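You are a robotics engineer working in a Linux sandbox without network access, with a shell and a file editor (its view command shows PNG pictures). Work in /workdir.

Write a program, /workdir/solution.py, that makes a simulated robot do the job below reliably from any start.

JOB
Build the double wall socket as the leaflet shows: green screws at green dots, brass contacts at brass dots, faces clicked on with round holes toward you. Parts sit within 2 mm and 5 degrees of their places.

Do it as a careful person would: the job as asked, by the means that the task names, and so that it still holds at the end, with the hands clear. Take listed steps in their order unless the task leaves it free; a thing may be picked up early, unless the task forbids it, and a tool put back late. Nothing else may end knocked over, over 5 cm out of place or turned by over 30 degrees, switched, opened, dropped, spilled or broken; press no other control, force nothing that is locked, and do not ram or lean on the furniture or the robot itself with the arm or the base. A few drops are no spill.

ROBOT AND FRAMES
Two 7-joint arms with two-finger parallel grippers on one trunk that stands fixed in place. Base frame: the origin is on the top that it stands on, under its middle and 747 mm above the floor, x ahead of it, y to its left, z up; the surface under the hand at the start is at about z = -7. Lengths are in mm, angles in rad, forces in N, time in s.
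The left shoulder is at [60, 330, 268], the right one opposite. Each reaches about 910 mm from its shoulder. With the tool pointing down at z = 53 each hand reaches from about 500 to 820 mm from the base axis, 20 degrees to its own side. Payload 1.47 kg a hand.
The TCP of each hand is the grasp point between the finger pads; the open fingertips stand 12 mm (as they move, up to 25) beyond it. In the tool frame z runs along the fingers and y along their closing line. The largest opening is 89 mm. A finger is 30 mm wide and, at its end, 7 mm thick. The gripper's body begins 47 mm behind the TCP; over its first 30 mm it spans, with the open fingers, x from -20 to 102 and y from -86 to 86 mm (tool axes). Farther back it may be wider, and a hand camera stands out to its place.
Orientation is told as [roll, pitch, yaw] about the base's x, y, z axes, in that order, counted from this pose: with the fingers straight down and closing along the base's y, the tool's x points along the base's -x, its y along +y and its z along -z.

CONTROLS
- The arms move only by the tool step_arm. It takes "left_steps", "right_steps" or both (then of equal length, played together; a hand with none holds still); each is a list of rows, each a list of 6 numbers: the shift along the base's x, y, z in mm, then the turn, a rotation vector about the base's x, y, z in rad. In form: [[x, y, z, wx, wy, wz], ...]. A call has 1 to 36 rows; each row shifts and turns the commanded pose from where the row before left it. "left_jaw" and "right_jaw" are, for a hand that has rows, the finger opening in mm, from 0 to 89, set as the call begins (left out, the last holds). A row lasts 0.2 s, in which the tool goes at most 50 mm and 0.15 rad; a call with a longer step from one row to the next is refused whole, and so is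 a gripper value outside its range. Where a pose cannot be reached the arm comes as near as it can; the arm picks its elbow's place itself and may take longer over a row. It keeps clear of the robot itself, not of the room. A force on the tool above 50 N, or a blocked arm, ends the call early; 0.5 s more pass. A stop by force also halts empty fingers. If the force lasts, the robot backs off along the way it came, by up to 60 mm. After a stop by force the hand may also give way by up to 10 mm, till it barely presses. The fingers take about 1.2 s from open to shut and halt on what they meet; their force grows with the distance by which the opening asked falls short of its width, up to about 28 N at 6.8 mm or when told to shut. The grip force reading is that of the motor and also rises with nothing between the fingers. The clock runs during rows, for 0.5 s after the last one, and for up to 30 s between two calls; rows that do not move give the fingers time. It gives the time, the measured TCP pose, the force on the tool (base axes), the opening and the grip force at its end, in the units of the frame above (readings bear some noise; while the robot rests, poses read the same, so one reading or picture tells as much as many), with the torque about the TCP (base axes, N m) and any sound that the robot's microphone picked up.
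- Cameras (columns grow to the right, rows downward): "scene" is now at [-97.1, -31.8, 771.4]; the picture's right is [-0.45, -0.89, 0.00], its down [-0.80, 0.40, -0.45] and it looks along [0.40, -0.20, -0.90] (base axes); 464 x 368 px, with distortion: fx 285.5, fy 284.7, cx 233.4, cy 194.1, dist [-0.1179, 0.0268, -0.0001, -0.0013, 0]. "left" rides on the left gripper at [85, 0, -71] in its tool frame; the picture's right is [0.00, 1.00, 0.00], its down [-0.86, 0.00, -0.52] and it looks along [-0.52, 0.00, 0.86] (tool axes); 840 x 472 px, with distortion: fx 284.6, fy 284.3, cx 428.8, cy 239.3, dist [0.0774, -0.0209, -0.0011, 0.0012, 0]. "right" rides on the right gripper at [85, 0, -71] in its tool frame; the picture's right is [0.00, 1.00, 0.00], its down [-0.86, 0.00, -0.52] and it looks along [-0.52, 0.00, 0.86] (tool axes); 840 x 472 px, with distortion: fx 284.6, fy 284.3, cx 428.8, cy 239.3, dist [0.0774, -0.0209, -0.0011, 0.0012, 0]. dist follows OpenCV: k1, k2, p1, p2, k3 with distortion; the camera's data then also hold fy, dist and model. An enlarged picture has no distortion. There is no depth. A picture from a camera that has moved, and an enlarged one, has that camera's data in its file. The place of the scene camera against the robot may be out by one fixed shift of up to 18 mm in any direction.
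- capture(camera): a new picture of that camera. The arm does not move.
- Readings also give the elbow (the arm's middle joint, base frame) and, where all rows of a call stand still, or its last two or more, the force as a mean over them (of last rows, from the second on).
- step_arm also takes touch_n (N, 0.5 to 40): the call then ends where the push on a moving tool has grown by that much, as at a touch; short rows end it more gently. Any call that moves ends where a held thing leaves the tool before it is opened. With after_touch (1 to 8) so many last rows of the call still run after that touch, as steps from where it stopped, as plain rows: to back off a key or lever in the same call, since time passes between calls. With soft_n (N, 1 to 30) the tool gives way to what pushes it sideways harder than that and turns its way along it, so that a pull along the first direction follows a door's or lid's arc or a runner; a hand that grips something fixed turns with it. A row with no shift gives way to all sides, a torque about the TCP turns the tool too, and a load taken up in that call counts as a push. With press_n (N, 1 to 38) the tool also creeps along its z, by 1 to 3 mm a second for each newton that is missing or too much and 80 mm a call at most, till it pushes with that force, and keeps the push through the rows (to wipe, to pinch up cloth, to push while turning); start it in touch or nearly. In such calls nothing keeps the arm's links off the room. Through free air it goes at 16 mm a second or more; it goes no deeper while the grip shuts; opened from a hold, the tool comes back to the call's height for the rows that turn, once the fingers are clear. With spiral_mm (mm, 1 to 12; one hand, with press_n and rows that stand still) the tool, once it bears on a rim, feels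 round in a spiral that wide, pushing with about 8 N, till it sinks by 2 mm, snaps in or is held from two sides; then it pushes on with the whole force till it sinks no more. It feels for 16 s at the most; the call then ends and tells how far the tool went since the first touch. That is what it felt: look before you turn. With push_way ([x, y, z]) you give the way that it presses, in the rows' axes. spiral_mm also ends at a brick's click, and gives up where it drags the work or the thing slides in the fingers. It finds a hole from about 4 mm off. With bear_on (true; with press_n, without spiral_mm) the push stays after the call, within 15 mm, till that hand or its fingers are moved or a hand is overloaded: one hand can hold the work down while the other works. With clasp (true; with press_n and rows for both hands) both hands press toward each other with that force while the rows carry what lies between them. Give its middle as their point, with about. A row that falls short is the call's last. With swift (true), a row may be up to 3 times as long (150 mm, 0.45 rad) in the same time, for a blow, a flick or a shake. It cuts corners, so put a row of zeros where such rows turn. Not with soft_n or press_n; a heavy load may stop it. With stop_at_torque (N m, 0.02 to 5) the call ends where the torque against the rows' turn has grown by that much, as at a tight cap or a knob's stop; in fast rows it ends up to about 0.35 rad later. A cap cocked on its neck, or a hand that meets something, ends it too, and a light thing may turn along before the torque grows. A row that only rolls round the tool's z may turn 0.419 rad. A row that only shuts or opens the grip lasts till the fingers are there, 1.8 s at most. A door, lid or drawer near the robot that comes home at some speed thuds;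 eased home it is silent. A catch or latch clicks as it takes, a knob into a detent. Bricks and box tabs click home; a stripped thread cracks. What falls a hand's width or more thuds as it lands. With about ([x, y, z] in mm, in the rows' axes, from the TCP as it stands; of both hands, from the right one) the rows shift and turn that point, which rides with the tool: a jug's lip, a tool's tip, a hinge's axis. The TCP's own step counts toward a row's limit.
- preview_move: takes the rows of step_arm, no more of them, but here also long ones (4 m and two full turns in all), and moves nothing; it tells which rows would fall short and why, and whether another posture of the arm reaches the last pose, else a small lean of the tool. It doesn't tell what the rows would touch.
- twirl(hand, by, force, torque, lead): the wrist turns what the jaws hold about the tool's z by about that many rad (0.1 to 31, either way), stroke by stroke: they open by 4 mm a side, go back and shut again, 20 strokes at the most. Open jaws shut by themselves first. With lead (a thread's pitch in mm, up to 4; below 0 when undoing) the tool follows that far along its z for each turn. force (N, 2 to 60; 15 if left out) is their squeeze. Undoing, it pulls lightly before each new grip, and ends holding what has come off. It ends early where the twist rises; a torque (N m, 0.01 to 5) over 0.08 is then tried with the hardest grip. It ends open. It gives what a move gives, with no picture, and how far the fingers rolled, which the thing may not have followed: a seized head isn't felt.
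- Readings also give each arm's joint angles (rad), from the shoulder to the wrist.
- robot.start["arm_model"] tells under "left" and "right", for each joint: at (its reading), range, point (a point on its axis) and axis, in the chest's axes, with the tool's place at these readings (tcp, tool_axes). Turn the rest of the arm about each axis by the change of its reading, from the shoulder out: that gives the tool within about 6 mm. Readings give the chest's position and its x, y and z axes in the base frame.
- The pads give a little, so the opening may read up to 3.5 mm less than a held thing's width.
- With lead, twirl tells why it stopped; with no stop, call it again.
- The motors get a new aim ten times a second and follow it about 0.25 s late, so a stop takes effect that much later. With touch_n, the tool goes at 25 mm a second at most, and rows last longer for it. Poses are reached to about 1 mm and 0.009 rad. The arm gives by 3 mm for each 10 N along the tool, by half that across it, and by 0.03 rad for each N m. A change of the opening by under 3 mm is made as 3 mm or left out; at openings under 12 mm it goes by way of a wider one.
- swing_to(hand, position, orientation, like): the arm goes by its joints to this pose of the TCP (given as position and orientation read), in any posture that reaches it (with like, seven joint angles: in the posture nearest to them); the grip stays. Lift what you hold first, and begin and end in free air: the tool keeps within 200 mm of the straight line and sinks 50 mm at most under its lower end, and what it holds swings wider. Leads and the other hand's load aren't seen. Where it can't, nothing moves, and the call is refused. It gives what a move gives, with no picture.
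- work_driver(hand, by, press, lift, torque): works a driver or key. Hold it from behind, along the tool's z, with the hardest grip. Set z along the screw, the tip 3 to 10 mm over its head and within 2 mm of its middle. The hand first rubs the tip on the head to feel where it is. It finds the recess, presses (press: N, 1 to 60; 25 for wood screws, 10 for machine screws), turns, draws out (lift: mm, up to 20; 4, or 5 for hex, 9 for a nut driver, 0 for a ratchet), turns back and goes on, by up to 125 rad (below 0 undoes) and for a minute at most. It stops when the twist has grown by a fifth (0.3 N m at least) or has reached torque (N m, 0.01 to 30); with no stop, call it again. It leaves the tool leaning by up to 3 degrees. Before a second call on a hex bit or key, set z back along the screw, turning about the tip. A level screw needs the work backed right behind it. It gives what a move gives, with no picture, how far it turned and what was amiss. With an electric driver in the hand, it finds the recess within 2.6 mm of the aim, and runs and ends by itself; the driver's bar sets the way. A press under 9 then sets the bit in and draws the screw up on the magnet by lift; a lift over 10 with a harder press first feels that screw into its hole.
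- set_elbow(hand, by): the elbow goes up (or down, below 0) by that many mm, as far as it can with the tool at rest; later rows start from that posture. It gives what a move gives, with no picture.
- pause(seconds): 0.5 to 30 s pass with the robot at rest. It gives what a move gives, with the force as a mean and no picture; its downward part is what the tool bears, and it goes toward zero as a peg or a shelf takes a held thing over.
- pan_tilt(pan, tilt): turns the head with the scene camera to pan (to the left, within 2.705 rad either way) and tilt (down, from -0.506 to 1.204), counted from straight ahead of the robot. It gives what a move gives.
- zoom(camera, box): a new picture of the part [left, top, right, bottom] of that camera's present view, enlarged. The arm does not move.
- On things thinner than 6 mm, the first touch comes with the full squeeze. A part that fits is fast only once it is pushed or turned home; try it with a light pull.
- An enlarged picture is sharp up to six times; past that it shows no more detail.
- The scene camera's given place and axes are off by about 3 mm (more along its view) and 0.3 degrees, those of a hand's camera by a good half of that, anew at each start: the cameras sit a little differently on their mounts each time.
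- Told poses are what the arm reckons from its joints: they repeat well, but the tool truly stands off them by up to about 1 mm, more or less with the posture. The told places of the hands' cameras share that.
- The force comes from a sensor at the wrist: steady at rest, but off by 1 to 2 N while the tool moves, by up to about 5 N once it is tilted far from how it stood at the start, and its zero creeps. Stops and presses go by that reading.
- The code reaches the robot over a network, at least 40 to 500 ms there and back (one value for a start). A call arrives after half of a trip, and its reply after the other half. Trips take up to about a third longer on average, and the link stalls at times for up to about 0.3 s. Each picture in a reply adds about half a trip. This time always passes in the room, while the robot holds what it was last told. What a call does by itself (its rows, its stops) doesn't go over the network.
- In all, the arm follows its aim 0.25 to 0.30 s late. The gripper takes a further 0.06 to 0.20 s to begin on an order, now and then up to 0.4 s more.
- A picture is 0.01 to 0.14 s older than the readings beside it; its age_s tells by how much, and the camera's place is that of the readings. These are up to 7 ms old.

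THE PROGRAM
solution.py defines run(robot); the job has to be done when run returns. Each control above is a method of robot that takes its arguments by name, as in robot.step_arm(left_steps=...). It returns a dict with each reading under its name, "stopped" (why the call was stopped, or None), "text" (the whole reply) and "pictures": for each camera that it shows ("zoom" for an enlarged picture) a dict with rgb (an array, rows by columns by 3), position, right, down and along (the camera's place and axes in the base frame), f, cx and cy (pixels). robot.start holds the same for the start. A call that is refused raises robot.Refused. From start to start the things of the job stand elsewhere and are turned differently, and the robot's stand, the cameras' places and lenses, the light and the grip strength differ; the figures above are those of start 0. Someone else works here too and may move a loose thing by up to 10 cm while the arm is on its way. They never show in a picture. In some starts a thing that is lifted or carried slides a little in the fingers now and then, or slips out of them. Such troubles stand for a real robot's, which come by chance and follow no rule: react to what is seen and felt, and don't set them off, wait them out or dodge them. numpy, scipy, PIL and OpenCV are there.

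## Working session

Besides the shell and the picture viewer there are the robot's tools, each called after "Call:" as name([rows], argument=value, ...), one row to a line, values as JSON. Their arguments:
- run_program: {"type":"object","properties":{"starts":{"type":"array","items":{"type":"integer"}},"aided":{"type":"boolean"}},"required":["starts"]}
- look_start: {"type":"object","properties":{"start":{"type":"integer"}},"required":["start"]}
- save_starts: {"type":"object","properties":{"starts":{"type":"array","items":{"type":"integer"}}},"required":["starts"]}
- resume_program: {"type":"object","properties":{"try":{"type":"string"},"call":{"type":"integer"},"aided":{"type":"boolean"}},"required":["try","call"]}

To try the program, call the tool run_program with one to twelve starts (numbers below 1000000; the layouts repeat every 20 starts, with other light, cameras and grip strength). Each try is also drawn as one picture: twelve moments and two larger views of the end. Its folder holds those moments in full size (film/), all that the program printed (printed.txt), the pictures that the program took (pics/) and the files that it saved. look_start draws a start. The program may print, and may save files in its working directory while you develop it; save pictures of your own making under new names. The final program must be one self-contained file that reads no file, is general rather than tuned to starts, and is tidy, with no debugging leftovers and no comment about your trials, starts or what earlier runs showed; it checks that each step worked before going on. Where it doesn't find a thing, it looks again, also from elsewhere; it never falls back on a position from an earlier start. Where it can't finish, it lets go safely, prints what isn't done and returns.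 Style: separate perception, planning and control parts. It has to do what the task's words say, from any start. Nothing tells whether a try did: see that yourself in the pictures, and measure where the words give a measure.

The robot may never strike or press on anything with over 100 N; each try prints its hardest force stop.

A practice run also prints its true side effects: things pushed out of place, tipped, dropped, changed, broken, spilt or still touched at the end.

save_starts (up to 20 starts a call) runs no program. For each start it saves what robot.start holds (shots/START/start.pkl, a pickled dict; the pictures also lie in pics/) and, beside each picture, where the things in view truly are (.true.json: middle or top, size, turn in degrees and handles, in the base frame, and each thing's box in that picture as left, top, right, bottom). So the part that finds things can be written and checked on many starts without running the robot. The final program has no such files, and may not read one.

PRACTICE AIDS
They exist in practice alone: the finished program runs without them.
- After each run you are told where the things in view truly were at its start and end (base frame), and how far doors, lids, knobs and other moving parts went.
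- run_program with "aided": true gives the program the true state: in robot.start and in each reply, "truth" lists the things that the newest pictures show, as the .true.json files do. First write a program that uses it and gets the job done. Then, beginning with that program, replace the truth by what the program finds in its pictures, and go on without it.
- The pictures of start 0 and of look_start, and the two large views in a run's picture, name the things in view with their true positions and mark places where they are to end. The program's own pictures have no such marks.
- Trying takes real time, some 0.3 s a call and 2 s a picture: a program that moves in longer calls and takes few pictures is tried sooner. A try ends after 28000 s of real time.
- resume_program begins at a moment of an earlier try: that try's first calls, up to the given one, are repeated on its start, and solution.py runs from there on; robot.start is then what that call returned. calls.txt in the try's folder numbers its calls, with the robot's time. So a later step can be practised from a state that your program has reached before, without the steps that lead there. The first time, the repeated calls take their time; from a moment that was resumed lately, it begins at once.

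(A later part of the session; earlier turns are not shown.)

View /workdir/view/a.png

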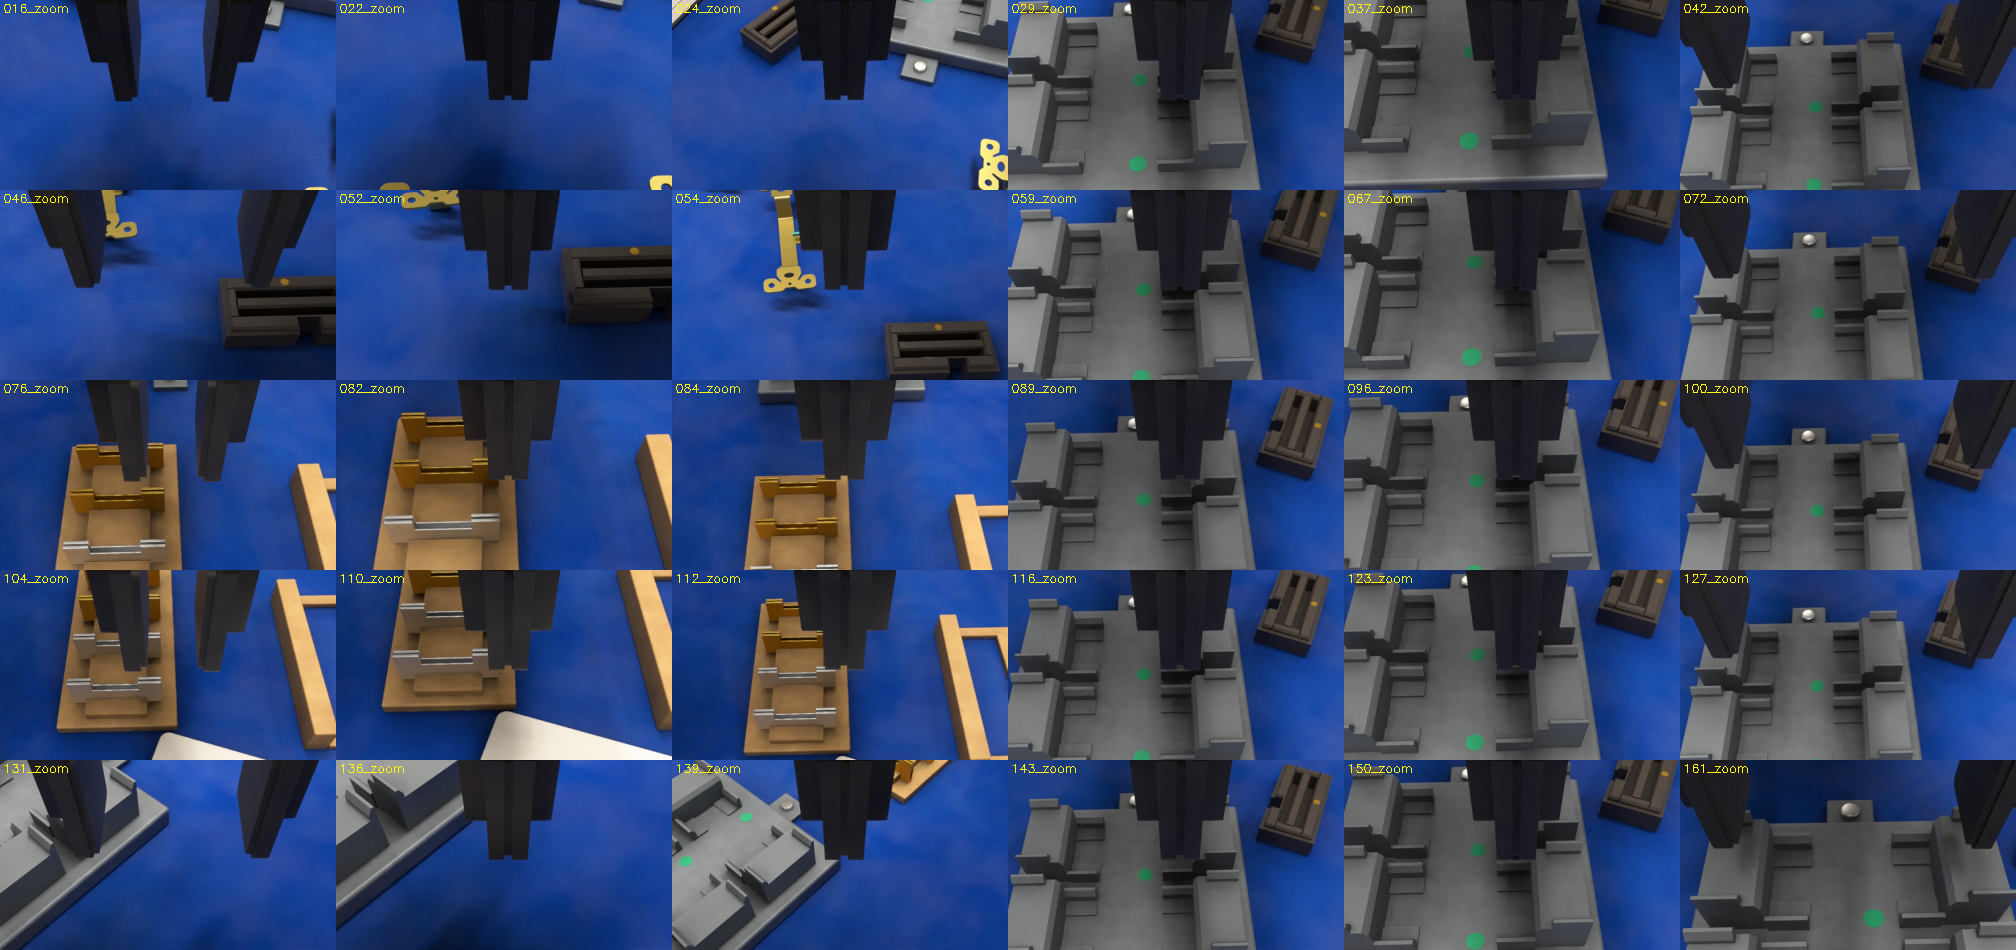

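```bash
cd /workdir && ls -la . dev dev/src view runs && cat solution.py
```

```text
.:
total 44
drwxr-xr-x  8 agent agent 4096 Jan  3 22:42 .
drwxr-xr-x 22 root  root  4096 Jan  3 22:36 ..
drwxr-xr-x  3 agent agent 4096 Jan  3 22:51 dev
drwxr-xr-x  2 agent agent 4096 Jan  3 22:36 pics
drwxr-xr-x 12 agent agent 4096 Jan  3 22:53 runs
drwxr-xr-x 22 agent agent 4096 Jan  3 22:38 shots
-rw-r--r--  1 agent agent 6613 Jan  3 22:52 solution.py
drwxr-xr-x  3 agent agent 4096 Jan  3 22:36 start0
drwxr-xr-x  2 agent agent 4096 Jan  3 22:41 view

dev:
total 130996
drwxr-xr-x 3 agent agent      4096 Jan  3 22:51 .
drwxr-xr-x 8 agent agent      4096 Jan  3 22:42 ..
-rw-r--r-- 1 agent agent      2992 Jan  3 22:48 base.py
-rw-r--r-- 1 agent agent      5918 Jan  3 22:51 dims.py
-rw-r--r-- 1 agent agent      1227 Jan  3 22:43 kin.py
-rw-r--r-- 1 agent agent      1209 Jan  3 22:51 lib.py
-rw-r--r-- 1 agent agent       504 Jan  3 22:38 list.py
-rw-r--r-- 1 agent agent 134090290 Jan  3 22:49 metro_fixed.pkl
-rw-r--r-- 1 agent agent       658 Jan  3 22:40 mont.py
-rw-r--r-- 1 agent agent       883 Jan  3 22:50 rect.py
drwxr-xr-x 2 agent agent      4096 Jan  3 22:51 src

dev/src:
total 24
drwxr-xr-x 2 agent agent 4096 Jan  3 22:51 .
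drwxr-xr-x 3 agent agent 4096 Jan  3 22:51 ..
-rw-r--r-- 1 agent agent 6877 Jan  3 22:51 00_head.py
-rw-r--r-- 1 agent agent 7974 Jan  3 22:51 20_fit.py

runs:
total 48
drwxr-xr-x 12 agent agent 4096 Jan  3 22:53 .
drwxr-xr-x  8 agent agent 4096 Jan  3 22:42 ..
drwxr-xr-x  4 agent agent 4096 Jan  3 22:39 002_start8
drwxr-xr-x  4 agent agent 4096 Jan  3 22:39 003_start8
drwxr-xr-x  4 agent agent 4096 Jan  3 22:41 004_start8
drwxr-xr-x  4 agent agent 4096 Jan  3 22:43 005_start8
drwxr-xr-x  4 agent agent 4096 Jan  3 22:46 006_start8
drwxr-xr-x  4 agent agent 4096 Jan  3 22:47 007_start8
drwxr-xr-x  4 agent agent 4096 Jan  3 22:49 008_start28
drwxr-xr-x  4 agent agent 4096 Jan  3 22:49 008_start48
drwxr-xr-x  4 agent agent 4096 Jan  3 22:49 008_start8
drwxr-xr-x  4 agent agent 4096 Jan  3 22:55 009_start8

view:
total 14724
drwxr-xr-x 2 agent agent    4096 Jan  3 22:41 .
drwxr-xr-x 8 agent agent    4096 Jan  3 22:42 ..
-rw-r--r-- 1 agent agent 2328267 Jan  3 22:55 a.png
-rw-r--r-- 1 agent agent 1881484 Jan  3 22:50 b.png
-rw-r--r-- 1 agent agent 2751294 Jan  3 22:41 c.png
-rw-r--r-- 1 agent agent 2806487 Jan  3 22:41 d.png
-rw-r--r-- 1 agent agent 3168990 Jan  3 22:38 sc0.png
-rw-r--r-- 1 agent agent 2118010 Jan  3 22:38 sc1.png
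import numpy as np, cv2, pickle
from scipy.spatial.transform import Rotation as Rot
DOWN=np.diag([-1.,1.,-1.])
def project(pic,P):
    P=np.atleast_2d(P)-np.asarray(pic['position'])
    x=P@np.asarray(pic['right']);y=P@np.asarray(pic['down']);z=P@np.asarray(pic['along'])
    x=x/z;y=y/z
    if 'dist' in pic:
        k1,k2,p1,p2,k3=pic['dist'];r2=x*x+y*y;k=1+k1*r2+k2*r2*r2+k3*r2**3
        x,y=x*k+2*p1*x*y+p2*(r2+2*x*x),y*k+p1*(r2+2*y*y)+2*p2*x*y
    return np.stack([pic['f']*x+pic['cx'],pic.get('fy',pic['f'])*y+pic['cy']],-1)
def toolR(o): return Rot.from_euler('xyz',o).as_matrix()@DOWN
class Dev:
    def __init__(s,robot):
        s.robot=robot;s.r=robot.start
        s.cmd={h:(np.array(s.r[h+'_position'],float),Rot.from_euler('xyz',s.r[h+'_orientation'])) for h in('left','right')}
    def sync(s,h): s.cmd[h]=(np.array(s.r[h+'_position'],float),Rot.from_euler('xyz',s.r[h+'_orientation']))
    def move(s,h,p=None,o=None,step=40,jaw=None,still=0,**kw):
        p0,R0=s.cmd[h]
        p=p0 if p is None else np.array(p,float);R=R0 if o is None else (o if isinstance(o,Rot) else Rot.from_euler('xyz',o))
        w=(R*R0.inv()).as_rotvec();n=int(max(1,np.ceil(np.linalg.norm(p-p0)/step),np.ceil(np.linalg.norm(w)/.14)))
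        rows=[[*((p-p0)/n),*(w/n)]]*n+[[0]*6]*still
        rows=[[float(v) for v in r] for r in rows]
        if jaw is not None: kw[h+'_jaw']=jaw
        while rows:
            s.r=s.robot.step_arm(**{h+'_steps':rows[:36]},**kw);rows=rows[36:]
            if s.r['stopped']: break
        s.cmd[h]=(p,R)
        if s.r['stopped'] or 'press_n' in kw: s.sync(h)
        r=s.r
        print(h,'->',np.round(p,1),'at',r[h+'_position'],r[h+'_orientation'],'F',r[h+'_ft_force'],'open',r[h+'_opening'],r[h+'_grasp_force'],'q',r[h+'_joint angles'],r['stopped'],[l for l in r['text'].split('\n') if 'sound' in l or 'heard' in l])
        return s.r
    def zoom(s,cam,P,half,pic=None):
        pic=pic or s.robot.capture(camera=cam)['pictures'][cam]
        u,v=project(pic,P)[0];d=(np.array(P)-pic['position'])@pic['along']
        H,W=pic['rgb'].shape[:2]
        hh=max(half*pic['f']/d,H/12);hw=hh*W/H
        box=[int(max(0,u-hw)),int(max(0,v-hh)),int(min(W,u+hw)),int(min(H,v+hh))]
        r=s.robot.zoom(camera=cam,box=box)
        return r['pictures']['zoom']
CAM=np.array([85,0,-71.]);ALONG=np.array([-.517,0,.856])
def view_pose(P,dist,yaw,pitch=0.,roll=0.):
    """TCP pose so that the camera axis points at P."""
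    o=Rot.from_euler('xyz',[roll,pitch,yaw]);R=o.as_matrix()@DOWN
    cam=np.array(P)-R@ALONG*dist
    return cam-R@CAM,o
def camT(pic):
    return Rot.from_matrix(np.array([pic['right'],pic['down'],pic['along']]).T).as_matrix(),np.array(pic['position'])
def fix(pic,x):
    R,p=camT(pic);p=p+R@x[:3];R=R@Rot.from_rotvec(x[3:6]).as_matrix()
    return {**pic,'position':p,'right':R[:,0],'down':R[:,1],'along':R[:,2]}
def ground(pic,uv,z):
    R,p=camT(pic);d=R@[(uv[0]-pic['cx'])/pic['f'],(uv[1]-pic['cy'])/pic['f'],1];return p+d*(z-p[2])/d[2]
class Chain:
    def __init__(s,start,hand):
        m=start['arm_model'][hand];A=np.array(start['chest axes']).T;c=np.array(start['chest position'])
        s.q0=np.array(m['at']);s.lo,s.hi=np.array(m['range']).T
        s.pt=np.array(m['point'])@A.T+c;ax=np.array(m['axis'])@A.T;s.ax=ax/np.linalg.norm(ax,axis=1)[:,None]
        s.tcp=A@m['tcp']+c;s.R=Rot.from_matrix(A@np.array(m['tool_axes']).T).as_matrix()
        s.K=np.array([[[0,-a[2],a[1]],[a[2],0,-a[0]],[-a[1],a[0],0]] for a in s.ax]);s.K2=s.K@s.K
    def fk(s,q):
        d=q-s.q0;Rs=np.eye(3)+np.sin(d)[:,None,None]*s.K+(1-np.cos(d))[:,None,None]*s.K2
        R=np.eye(3);t=np.zeros(3);P=np.empty((7,3));A=np.empty((7,3))
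        for i in range(7):
            P[i]=R@s.pt[i]+t;A[i]=R@s.ax[i];R=R@Rs[i];t=P[i]-R@s.pt[i]
        return R@s.tcp+t,R@s.R,P,A
    def ik(s,q,p,R,it=30):
        q=np.array(q,float)
        for _ in range(it):
            p0,R0,P,A=s.fk(q);e=np.r_[(p-p0)/300,Rot.from_matrix(R@R0.T).as_rotvec()]
            if np.abs(e).max()<2e-4:return q,True
            J=np.vstack([np.cross(A,p0-P).T/300,A.T]);dq=J.T@np.linalg.solve(J@J.T+1e-4*np.eye(6),e)
            q=np.clip(q+dq/max(1,np.abs(dq).max()/.3),s.lo,s.hi)
        return q,False
import sys
def tip(o): return -29.7+np.sqrt(55**2-(o/2-8.93)**2)
def run(robot):
    out=sys.stdout;sys.stdout=open('log.txt','w')
    try: main(robot)
    finally: sys.stdout.close();sys.stdout=out
def main(robot):
    d=Dev(robot);data=[];h='left';r=np.radians
    def snap(name,box=[300,200,560,346]):
        z=robot.zoom(camera=h,box=box)['pictures']['zoom'];r=d.r
        data.append(dict(hand=h,name=name,pic=z,p=r[h+'_position'],o=r[h+'_orientation'],q=r[h+'_joint angles'],open=r[h+'_opening']))
    robot.swing_to(hand='right',position=[68,-730,350],orientation=[0,0,0],like=[-1.531,-0.26,-0.016,1.96,-0.005,1.443,1.597])
    d.move(h,[350,150,90],[0,0,0])
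    for j in (89,60,34,10): d.move(h,jaw=j,still=4);snap('fing',[270,250,590,430])
    jy=r(-7.11);J=np.array([278.14,18.69,6.6]);RJ=Rot.from_euler('z',jy).as_matrix();T=-5.2
    def pp(name,P,yaw,g,w,seat,rel,flip=0,shut=0):
        print('=====',name)
        R=Rot.from_euler('z',yaw).as_matrix();p=np.array(P)+R@g+[0,0,tip(w)]
        d.move(h,[*p[:2],90],[0,0,yaw+flip],jaw=w+12);d.move(h,p+[0,0,22]);snap(name+' above');d.move(h,p+[0,0,4],step=3,touch_n=4);d.move(h,p,step=.5,touch_n=4)
        d.move(h,jaw=shut);d.move(h,still=1);snap(name+' gripped');d.move(h,[*p[:2],90],step=15);snap(name+' lifted')
        q=J+RJ@(np.array(seat)+g)+[0,0,tip(w)]
        d.move(h,[*q[:2],90],[0,0,jy+flip]);d.move(h,q+[0,0,24],step=10);d.move(h,q+[0,0,20],step=.5);snap(name+' hover')
        for z in (14,8,4,1,-2):
            d.move(h,q+[0,0,max(z,rel)],step=.5,touch_n=4)
            if d.r['stopped'] or z<=rel:break
        print('left over',d.r[h+'_position']-q);snap(name+' down')
        if name=='face':
            for f in (8,16,24,32,38): d.move(h,still=4,press_n=f);print(d.r['text'].split('time_s')[0],d.r['text'].split('head pan')[1],d.r[h+'_position']-q)
        d.move(h,jaw=w+6);d.move(h,[*q[:2],80],step=10);d.move(h,jaw=70);snap(name+' done');print([t for t in d.r['truth'] if np.linalg.norm(np.array(t['centre'])-J)<60])
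    pp('bracket',[307.81,238.49,T],r(191.79),[1,-11,2.2],10,[0,26,0],-2)
    pp('back',[390.24,342.47,T],r(95.37),[0,0,3],34,[0,26,1.5],-2)
    pp('brass',[229.65,-131.7,T+6],r(-7),[0,0,11],4,[0,26+5.4,5.4],2)
    pp('tin',[222.35,-191.3,T+6],r(-7),[0,0,11],4,[0,26-5.4,5.4],2)
    pp('face',[147.98,70.96,T],r(216.27),[0,0,3],34,[0,26,14.3],-2)
    pickle.dump(data,open('asm.pkl','wb'))
```

```bash
cd /workdir && cat dev/src/00_head.py dev/src/20_fit.py
```

```text
"""Builds the double wall socket with two arms.

The file has five parts: geometry, part models, perception, planning and control, followed by the job itself.
Lengths are in mm and angles in rad. A pose is a 4 x 4 matrix in the base frame unless its name says otherwise.
"""
import itertools
import re
from dataclasses import dataclass, field
from functools import cached_property, lru_cache

import cv2
import numpy as np
from scipy.spatial import ConvexHull, cKDTree
from scipy.spatial.transform import Rotation

# ======================================================================================================================
# Geometry
# ======================================================================================================================

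PI = np.pi
UP = np.array([0.0, 0.0, 1.0])


def pose(shift=(0, 0, 0), turn=(0, 0, 0)):
    """The pose with this origin and this rotation vector."""
    result = np.eye(4)
    result[:3, :3] = cv2.Rodrigues(np.array(turn, float))[0]
    result[:3, 3] = shift
    return result


def flat_pose(place, yaw):
    return pose(place, (0, 0, yaw))


def inverse(frame):
    result = np.eye(4)
    result[:3, :3] = frame[:3, :3].T
    result[:3, 3] = -frame[:3, :3].T @ frame[:3, 3]
    return result


def apply(frame, points):
    return np.asarray(points, float) @ frame[:3, :3].T + frame[:3, 3]


def origin(frame):
    return frame[:3, 3].copy()


def shifted(frame, shift):
    """The frame moved by a shift given in base axes."""
    return pose(shift) @ frame


def raised(frame, height):
    return shifted(frame, UP * height)


def at_height(frame, height):
    return raised(frame, height - frame[2, 3])


def yaw_of(frame):
    return np.arctan2(frame[1, 0], frame[0, 0])


def tilt_of(frame):
    return np.arccos(np.clip(frame[2, 2], -1, 1))


def turn_between(first, second):
    """The shortest rotation vector, in base axes, from one frame's attitude to another's."""
    return Rotation.from_matrix(second[:3, :3] @ first[:3, :3].T).as_rotvec()


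def gap(first, second):
    """Distance and angle between two frames."""
    return np.linalg.norm(origin(second) - origin(first)), np.linalg.norm(turn_between(first, second))


def wrap(angle):
    return (angle + PI) % (2 * PI) - PI


def unit(vectors):
    vectors = np.asarray(vectors, float)
    return vectors / np.maximum(np.linalg.norm(vectors, axis=-1, keepdims=True), 1e-9)


def block(xs, ys, zs):
    """The corners of a box; a single number stands for the span from minus to plus that number."""
    return np.array(list(itertools.product(*[(-s, s) if np.isscalar(s) else s for s in (xs, ys, zs)])), float)


def prism(outline, axis, span):
    """The corners of a convex outline drawn out along one axis."""
    return np.vstack([np.insert(np.array(outline, float), axis, end, axis=1) for end in span])


def bevelled(xs, ys, zs, bevels):
    """The corners of a box whose top edges at low x, high x, low y and high y are cut back at 45 degrees."""
    layers = [block(xs, ys, [zs[0]])]
    for depth in sorted({0.0, *bevels}):
        cut = np.maximum(np.array(bevels) - depth, 0)
        layers.append(block((xs[0] + cut[0], xs[1] - cut[1]), (ys[0] + cut[2], ys[1] - cut[3]), [zs[1] - depth]))
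    return np.vstack(layers)


def mirrored(items, axis):
    flip = np.where(np.arange(3) == axis, -1.0, 1.0)
    return [*items, *[item * flip for item in items]]


def ring(centre, radii):
    angles = np.linspace(0, 2 * PI, 21)
    return np.array(centre) + np.c_[np.c_[np.cos(angles), np.sin(angles)] * radii, 0 * angles]


def rectangle(centre, half_x, half_y):
    return np.array(centre) + np.array([[1, 1, 0], [-1, 1, 0], [-1, -1, 0], [1, -1, 0], [1, 1, 0]]) * [half_x, half_y, 0]


class Shape:
    """A rigid thing made of convex solids, with lines (prints, holes) on its surface."""

    def __init__(self, solids, marks=(), spacing=2.0):
        self.solids, self.marks, self.spacing = solids, marks, spacing
        self.corners = np.vstack(solids)
        self.hulls = [ConvexHull(solid) for solid in solids]
        faces = [np.unique(hull.equations.round(5), axis=0) for hull in self.hulls]
        most = max(map(len, faces))
        self.planes = np.array([np.resize(planes, (most, 4)) for planes in faces], np.float32)
        self.middle = (self.corners.min(0) + self.corners.max(0)) / 2
        self.radius = np.linalg.norm(self.corners - self.middle, axis=1).max()

    def heights(self, points):
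        """Signed distances (solid, face, point) of points over the faces."""
        return self.planes[..., :3] @ np.asarray(points, np.float32).T + self.planes[..., 3:]

    def distance(self, points):
        """A lower bound on each point's distance from the shape; negative inside."""
        return self.heights(points).max(1).min(0)

    def hides(self, eye, points):
        """For each point, whether the shape lies between it and the eye (both in the shape's frame)."""
        near, far = self.heights(points) + 0.04, self.heights([eye]) + 0.04
        crossing = near / np.where(near == far, 1e-6, near - far)
        enter = np.where(near > 0, np.where(far > 0, 2, crossing), 0).max(1)
        leave = np.where((near <= 0) & (far > 0), crossing, 1).min(1)
        return (enter < leave).any(0)

    def creases(self):
        for solid, hull in zip(self.solids, self.hulls):
            for face, neighbours in enumerate(hull.neighbors):
                for apex, other in enumerate(neighbours):
                    if face < other and hull.equations[face, :3] @ hull.equations[other, :3] < 0.9:
                        yield solid[np.delete(hull.simplices[face], apex)]

    def sample(self, segments):
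        points, tangents = [np.empty((0, 3))], [np.empty((0, 3))]
        for start, end in segments:
            count = max(1, round(np.linalg.norm(end - start) / self.spacing))
            points.append(start + np.outer((np.arange(count) + 0.5) / count, end - start))
            tangents.append(np.tile(unit(end - start), (count, 1)))
        return np.vstack(points), np.vstack(tangents)

    @cached_property
    def edges(self):
        """Points and tangents along every line that a camera can see; seams between flush solids are left out."""
        points, tangents = self.sample(self.creases())
        side = unit(np.cross(tangents, [0.31, 0.53, 0.79]))
        inside = np.mean([self.distance(points + 0.1 * (side * np.cos(a) + np.cross(tangents, side) * np.sin(a))) < 0
                          for a in np.arange(24) * PI / 12], axis=0)
        keep = np.flatnonzero((np.abs(inside - 0.5) > 0.06) & (inside < 0.95))
        keep = keep[np.unique(points[keep].round(1), axis=0, return_index=True)[1]]
        printed = self.sample(pair for mark in self.marks for pair in zip(mark, mark[1:]))
        return np.vstack([points[keep], printed[0]]), np.vstack([tangents[keep], printed[1]])


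# ======================================================================================================================
# Perception
# ======================================================================================================================

class View:
    """An undistorted picture with the pose of its camera."""

    def __init__(self, picture, camera):
        self.rgb = np.asarray(picture["rgb"], np.float32)
        self.camera = camera
        self.focal = picture["f"]
        self.centre = np.array([picture["cx"], picture["cy"]])

    def project(self, points):
        local = apply(inverse(self.camera), points)
        return self.focal * local[..., :2] / np.maximum(local[..., 2:], 1.0) + self.centre

    def contains(self, pixels, margin=3):
        return ((pixels >= margin) & (pixels < np.array(self.rgb.shape[1::-1]) - 1 - margin)).all(-1)

    def on_level(self, pixels, height):
        """Where the rays through these pixels meet a level plane."""
        pixels = np.asarray(pixels, float)
        rays = np.insert((pixels - self.centre) / self.focal, 2, 1.0, axis=-1) @ self.camera[:3, :3].T
        return origin(self.camera) + rays * (height - self.camera[2, 3]) / np.minimum(rays[..., 2:], -1e-3)

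    def sees(self, points, bodies):
        """For each point, whether it is in the picture and behind none of the (shape, pose) bodies."""
        seen = self.contains(self.project(points))
        for shape, place in bodies:
            if seen.any():
                local = inverse(place)
                seen[seen] = ~shape.hides(apply(local, origin(self.camera)), apply(local, points[seen]))
        return seen

    def colours(self, points):
        return look_up(self.smooth, self.project(points)[None])[0]

    @cached_property
    def smooth(self):
        return cv2.GaussianBlur(self.rgb, (0, 0), 0.8)

    @cached_property
    def slopes(self):
        return [cv2.Sobel(self.smooth, -1, *order, scale=1 / 8) for order in ((1, 0), (0, 1))]

    @cached_property
    def grain(self):
        return float(np.median(np.linalg.norm(self.slopes[0][::3, ::3], axis=-1))) + 0.1


def camera_pose(picture):
    result = pose(picture["position"])
    result[:3, :3] = Rotation.from_matrix(np.c_[picture["right"], picture["down"], picture["along"]]).as_matrix()
    return result


def look_up(image, pixels):
    return cv2.remap(image, pixels.astype(np.float32), None, cv2.INTER_LINEAR, borderMode=cv2.BORDER_REPLICATE)


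class EdgeScan:
    """The picture edges that lie across a shape's visible lines, and how the lines move with the shape's pose."""

    def __init__(self, view, shape, place, screens, reach, most):
        local, tangents = shape.edges
        points = apply(place, local)
        along = view.project(points + 0.01 * tangents @ place[:3, :3].T) - view.project(points)
        self.scale = view.focal / max(apply(inverse(view.camera) @ place, shape.middle)[2], 30.0)
        chosen = np.flatnonzero(np.linalg.norm(along, axis=1) > 0.003 * self.scale)
        chosen = chosen[view.sees(points[chosen], [*screens, (shape, place)])]
        self.chosen = chosen = np.sort(np.random.default_rng(0).permutation(chosen)[:most])
        if not len(chosen):
            return
        self.pixels = view.project(points[chosen])
        along = unit(along[chosen])
        self.normals = along[:, ::-1] * [1, -1]
        nudges = np.diag([1e-2] * 3 + [1e-4] * 3)
        self.jacobian = np.stack([((view.project(apply(place @ pose(d[:3], d[3:]), local[chosen])) - self.pixels)
                                   * self.normals).sum(1) / d.sum() for d in nudges], axis=1)
        self.reach = int(np.clip(reach * self.scale, 6, 120))
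        self.find_peaks(view, along)

    def find_peaks(self, view, along):
        """Tables (line point, offset) of the nearest edge's place and its distinctness from 0 to 1."""
        offsets = np.arange(-self.reach, self.reach + 1)
        grid = self.pixels[:, None] + offsets[:, None] * self.normals[:, None]
        dx, dy = [np.mean([look_up(slope, grid + side * along[:, None]) for side in (-1.5, 0, 1.5)], axis=0)
                  for slope in view.slopes]
        across, lengthwise = [np.linalg.norm(dx * way[:, :1, None] + dy * way[:, 1:, None], axis=-1)
                              for way in (self.normals, along)]
        before, after = np.roll(across, 1, 1), np.roll(across, -1, 1)
        clear = np.maximum(across - 1.2 * lengthwise - 1.3 * view.grain, 0)
        weight = clear / (clear + view.grain + 0.012 * look_up(view.smooth, grid).mean(-1))
        peak = (across > before) & (across >= after) & (weight > 0.2)
        peak[:, [0, -1]] = False
        place = offsets + np.where(peak, 0.5 * (after - before) / np.maximum(2 * across - before - after, 1e-6), 1e3)
        index = np.arange(len(offsets))
        lower = np.maximum.accumulate(np.where(peak, index, -10000), axis=1)
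        upper = np.minimum.accumulate(np.where(peak, index, 10000)[:, ::-1], axis=1)[:, ::-1]
        nearest = np.where(index - lower < upper - index, lower, upper).clip(0, index[-1])
        self.peak_place = np.take_along_axis(place, nearest, 1).astype(np.float32)
        self.peak_weight = np.take_along_axis(weight * peak, nearest, 1).astype(np.float32)

    def match(self, twists, width):
        """For each trial twist: where the line points ought to lie, and how much each one counts."""
        moved = (twists @ self.jacobian.T).astype(np.float32)
        cell = np.arange(len(self.chosen)), (moved + self.reach + 0.5).astype(int).clip(0, 2 * self.reach)
        aim = self.peak_place[cell]
        miss = (aim - moved) / max(width * self.scale, 0.9)
        return aim, self.peak_weight[cell] * np.exp(-0.5 * np.minimum(miss * miss, 50))


@dataclass
class Fit:
    pose: np.ndarray
    support: float  # the share of the visible lines that the pictures confirm
    count: int  # the number of visible line points


def fit_pose(views, shape, guess, spread, screens=(), trials=120):
    """Lays a shape's lines on the edges in the views.

    spread is the expected error of the guess along and about the shape's own axes; screens are (shape, pose) bodies
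    that may stand in the way. Many trial poses are drawn to the nearest edges and the best supported one is kept.
    """
    spread = np.array(spread, float)
    size = np.linalg.norm(spread * np.repeat([1, shape.radius / 2], 3))
    stiffness = np.diag(6.0 / spread ** 2)
    random = np.random.default_rng(1)
    place, support, count = guess, 0.0, 0
    for share, number, most in ((1.0, trials, 260), (0.3, trials // 3, 320), (0.0, 1, 900)):
        if number < 1:
            continue
        scans = [EdgeScan(view, shape, place, screens, 2.2 * size * share + 1, most) for view in views]
        scans = [scan for scan in scans if len(scan.chosen)]
        count = sum(len(scan.chosen) for scan in scans)
        if count < 12:
            return Fit(place, 0.0, count)
        jacobian = np.vstack([scan.jacobian for scan in scans])
        products = (jacobian[:, :, None] * jacobian[:, None]).reshape(-1, 36)
        back = inverse(place) @ guess
        home = np.r_[origin(back), turn_between(np.eye(4), back)]
        twists = random.normal(size=(number, 6)) * spread * share
        twists[0] = 0
        for width in np.geomspace(np.clip(0.25 * size * share, 0.25, 1.2), 0.13, 8):
            aim, weight = np.concatenate([scan.match(twists, width) for scan in scans], axis=2)
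            normal = (weight @ products).reshape(-1, 6, 6) + stiffness
            twists = np.linalg.solve(normal, ((weight * aim) @ jacobian + stiffness @ home)[..., None])[..., 0]
        supports = np.concatenate([scan.match(twists, 0.2)[1] for scan in scans], axis=1).mean(1)
        best = np.argmax(supports - 0.003 * (((twists - home) / spread) ** 2).sum(1))
        place, support = place @ pose(twists[best, :3], twists[best, 3:]), float(supports[best])
    return Fit(place, support, count)
```

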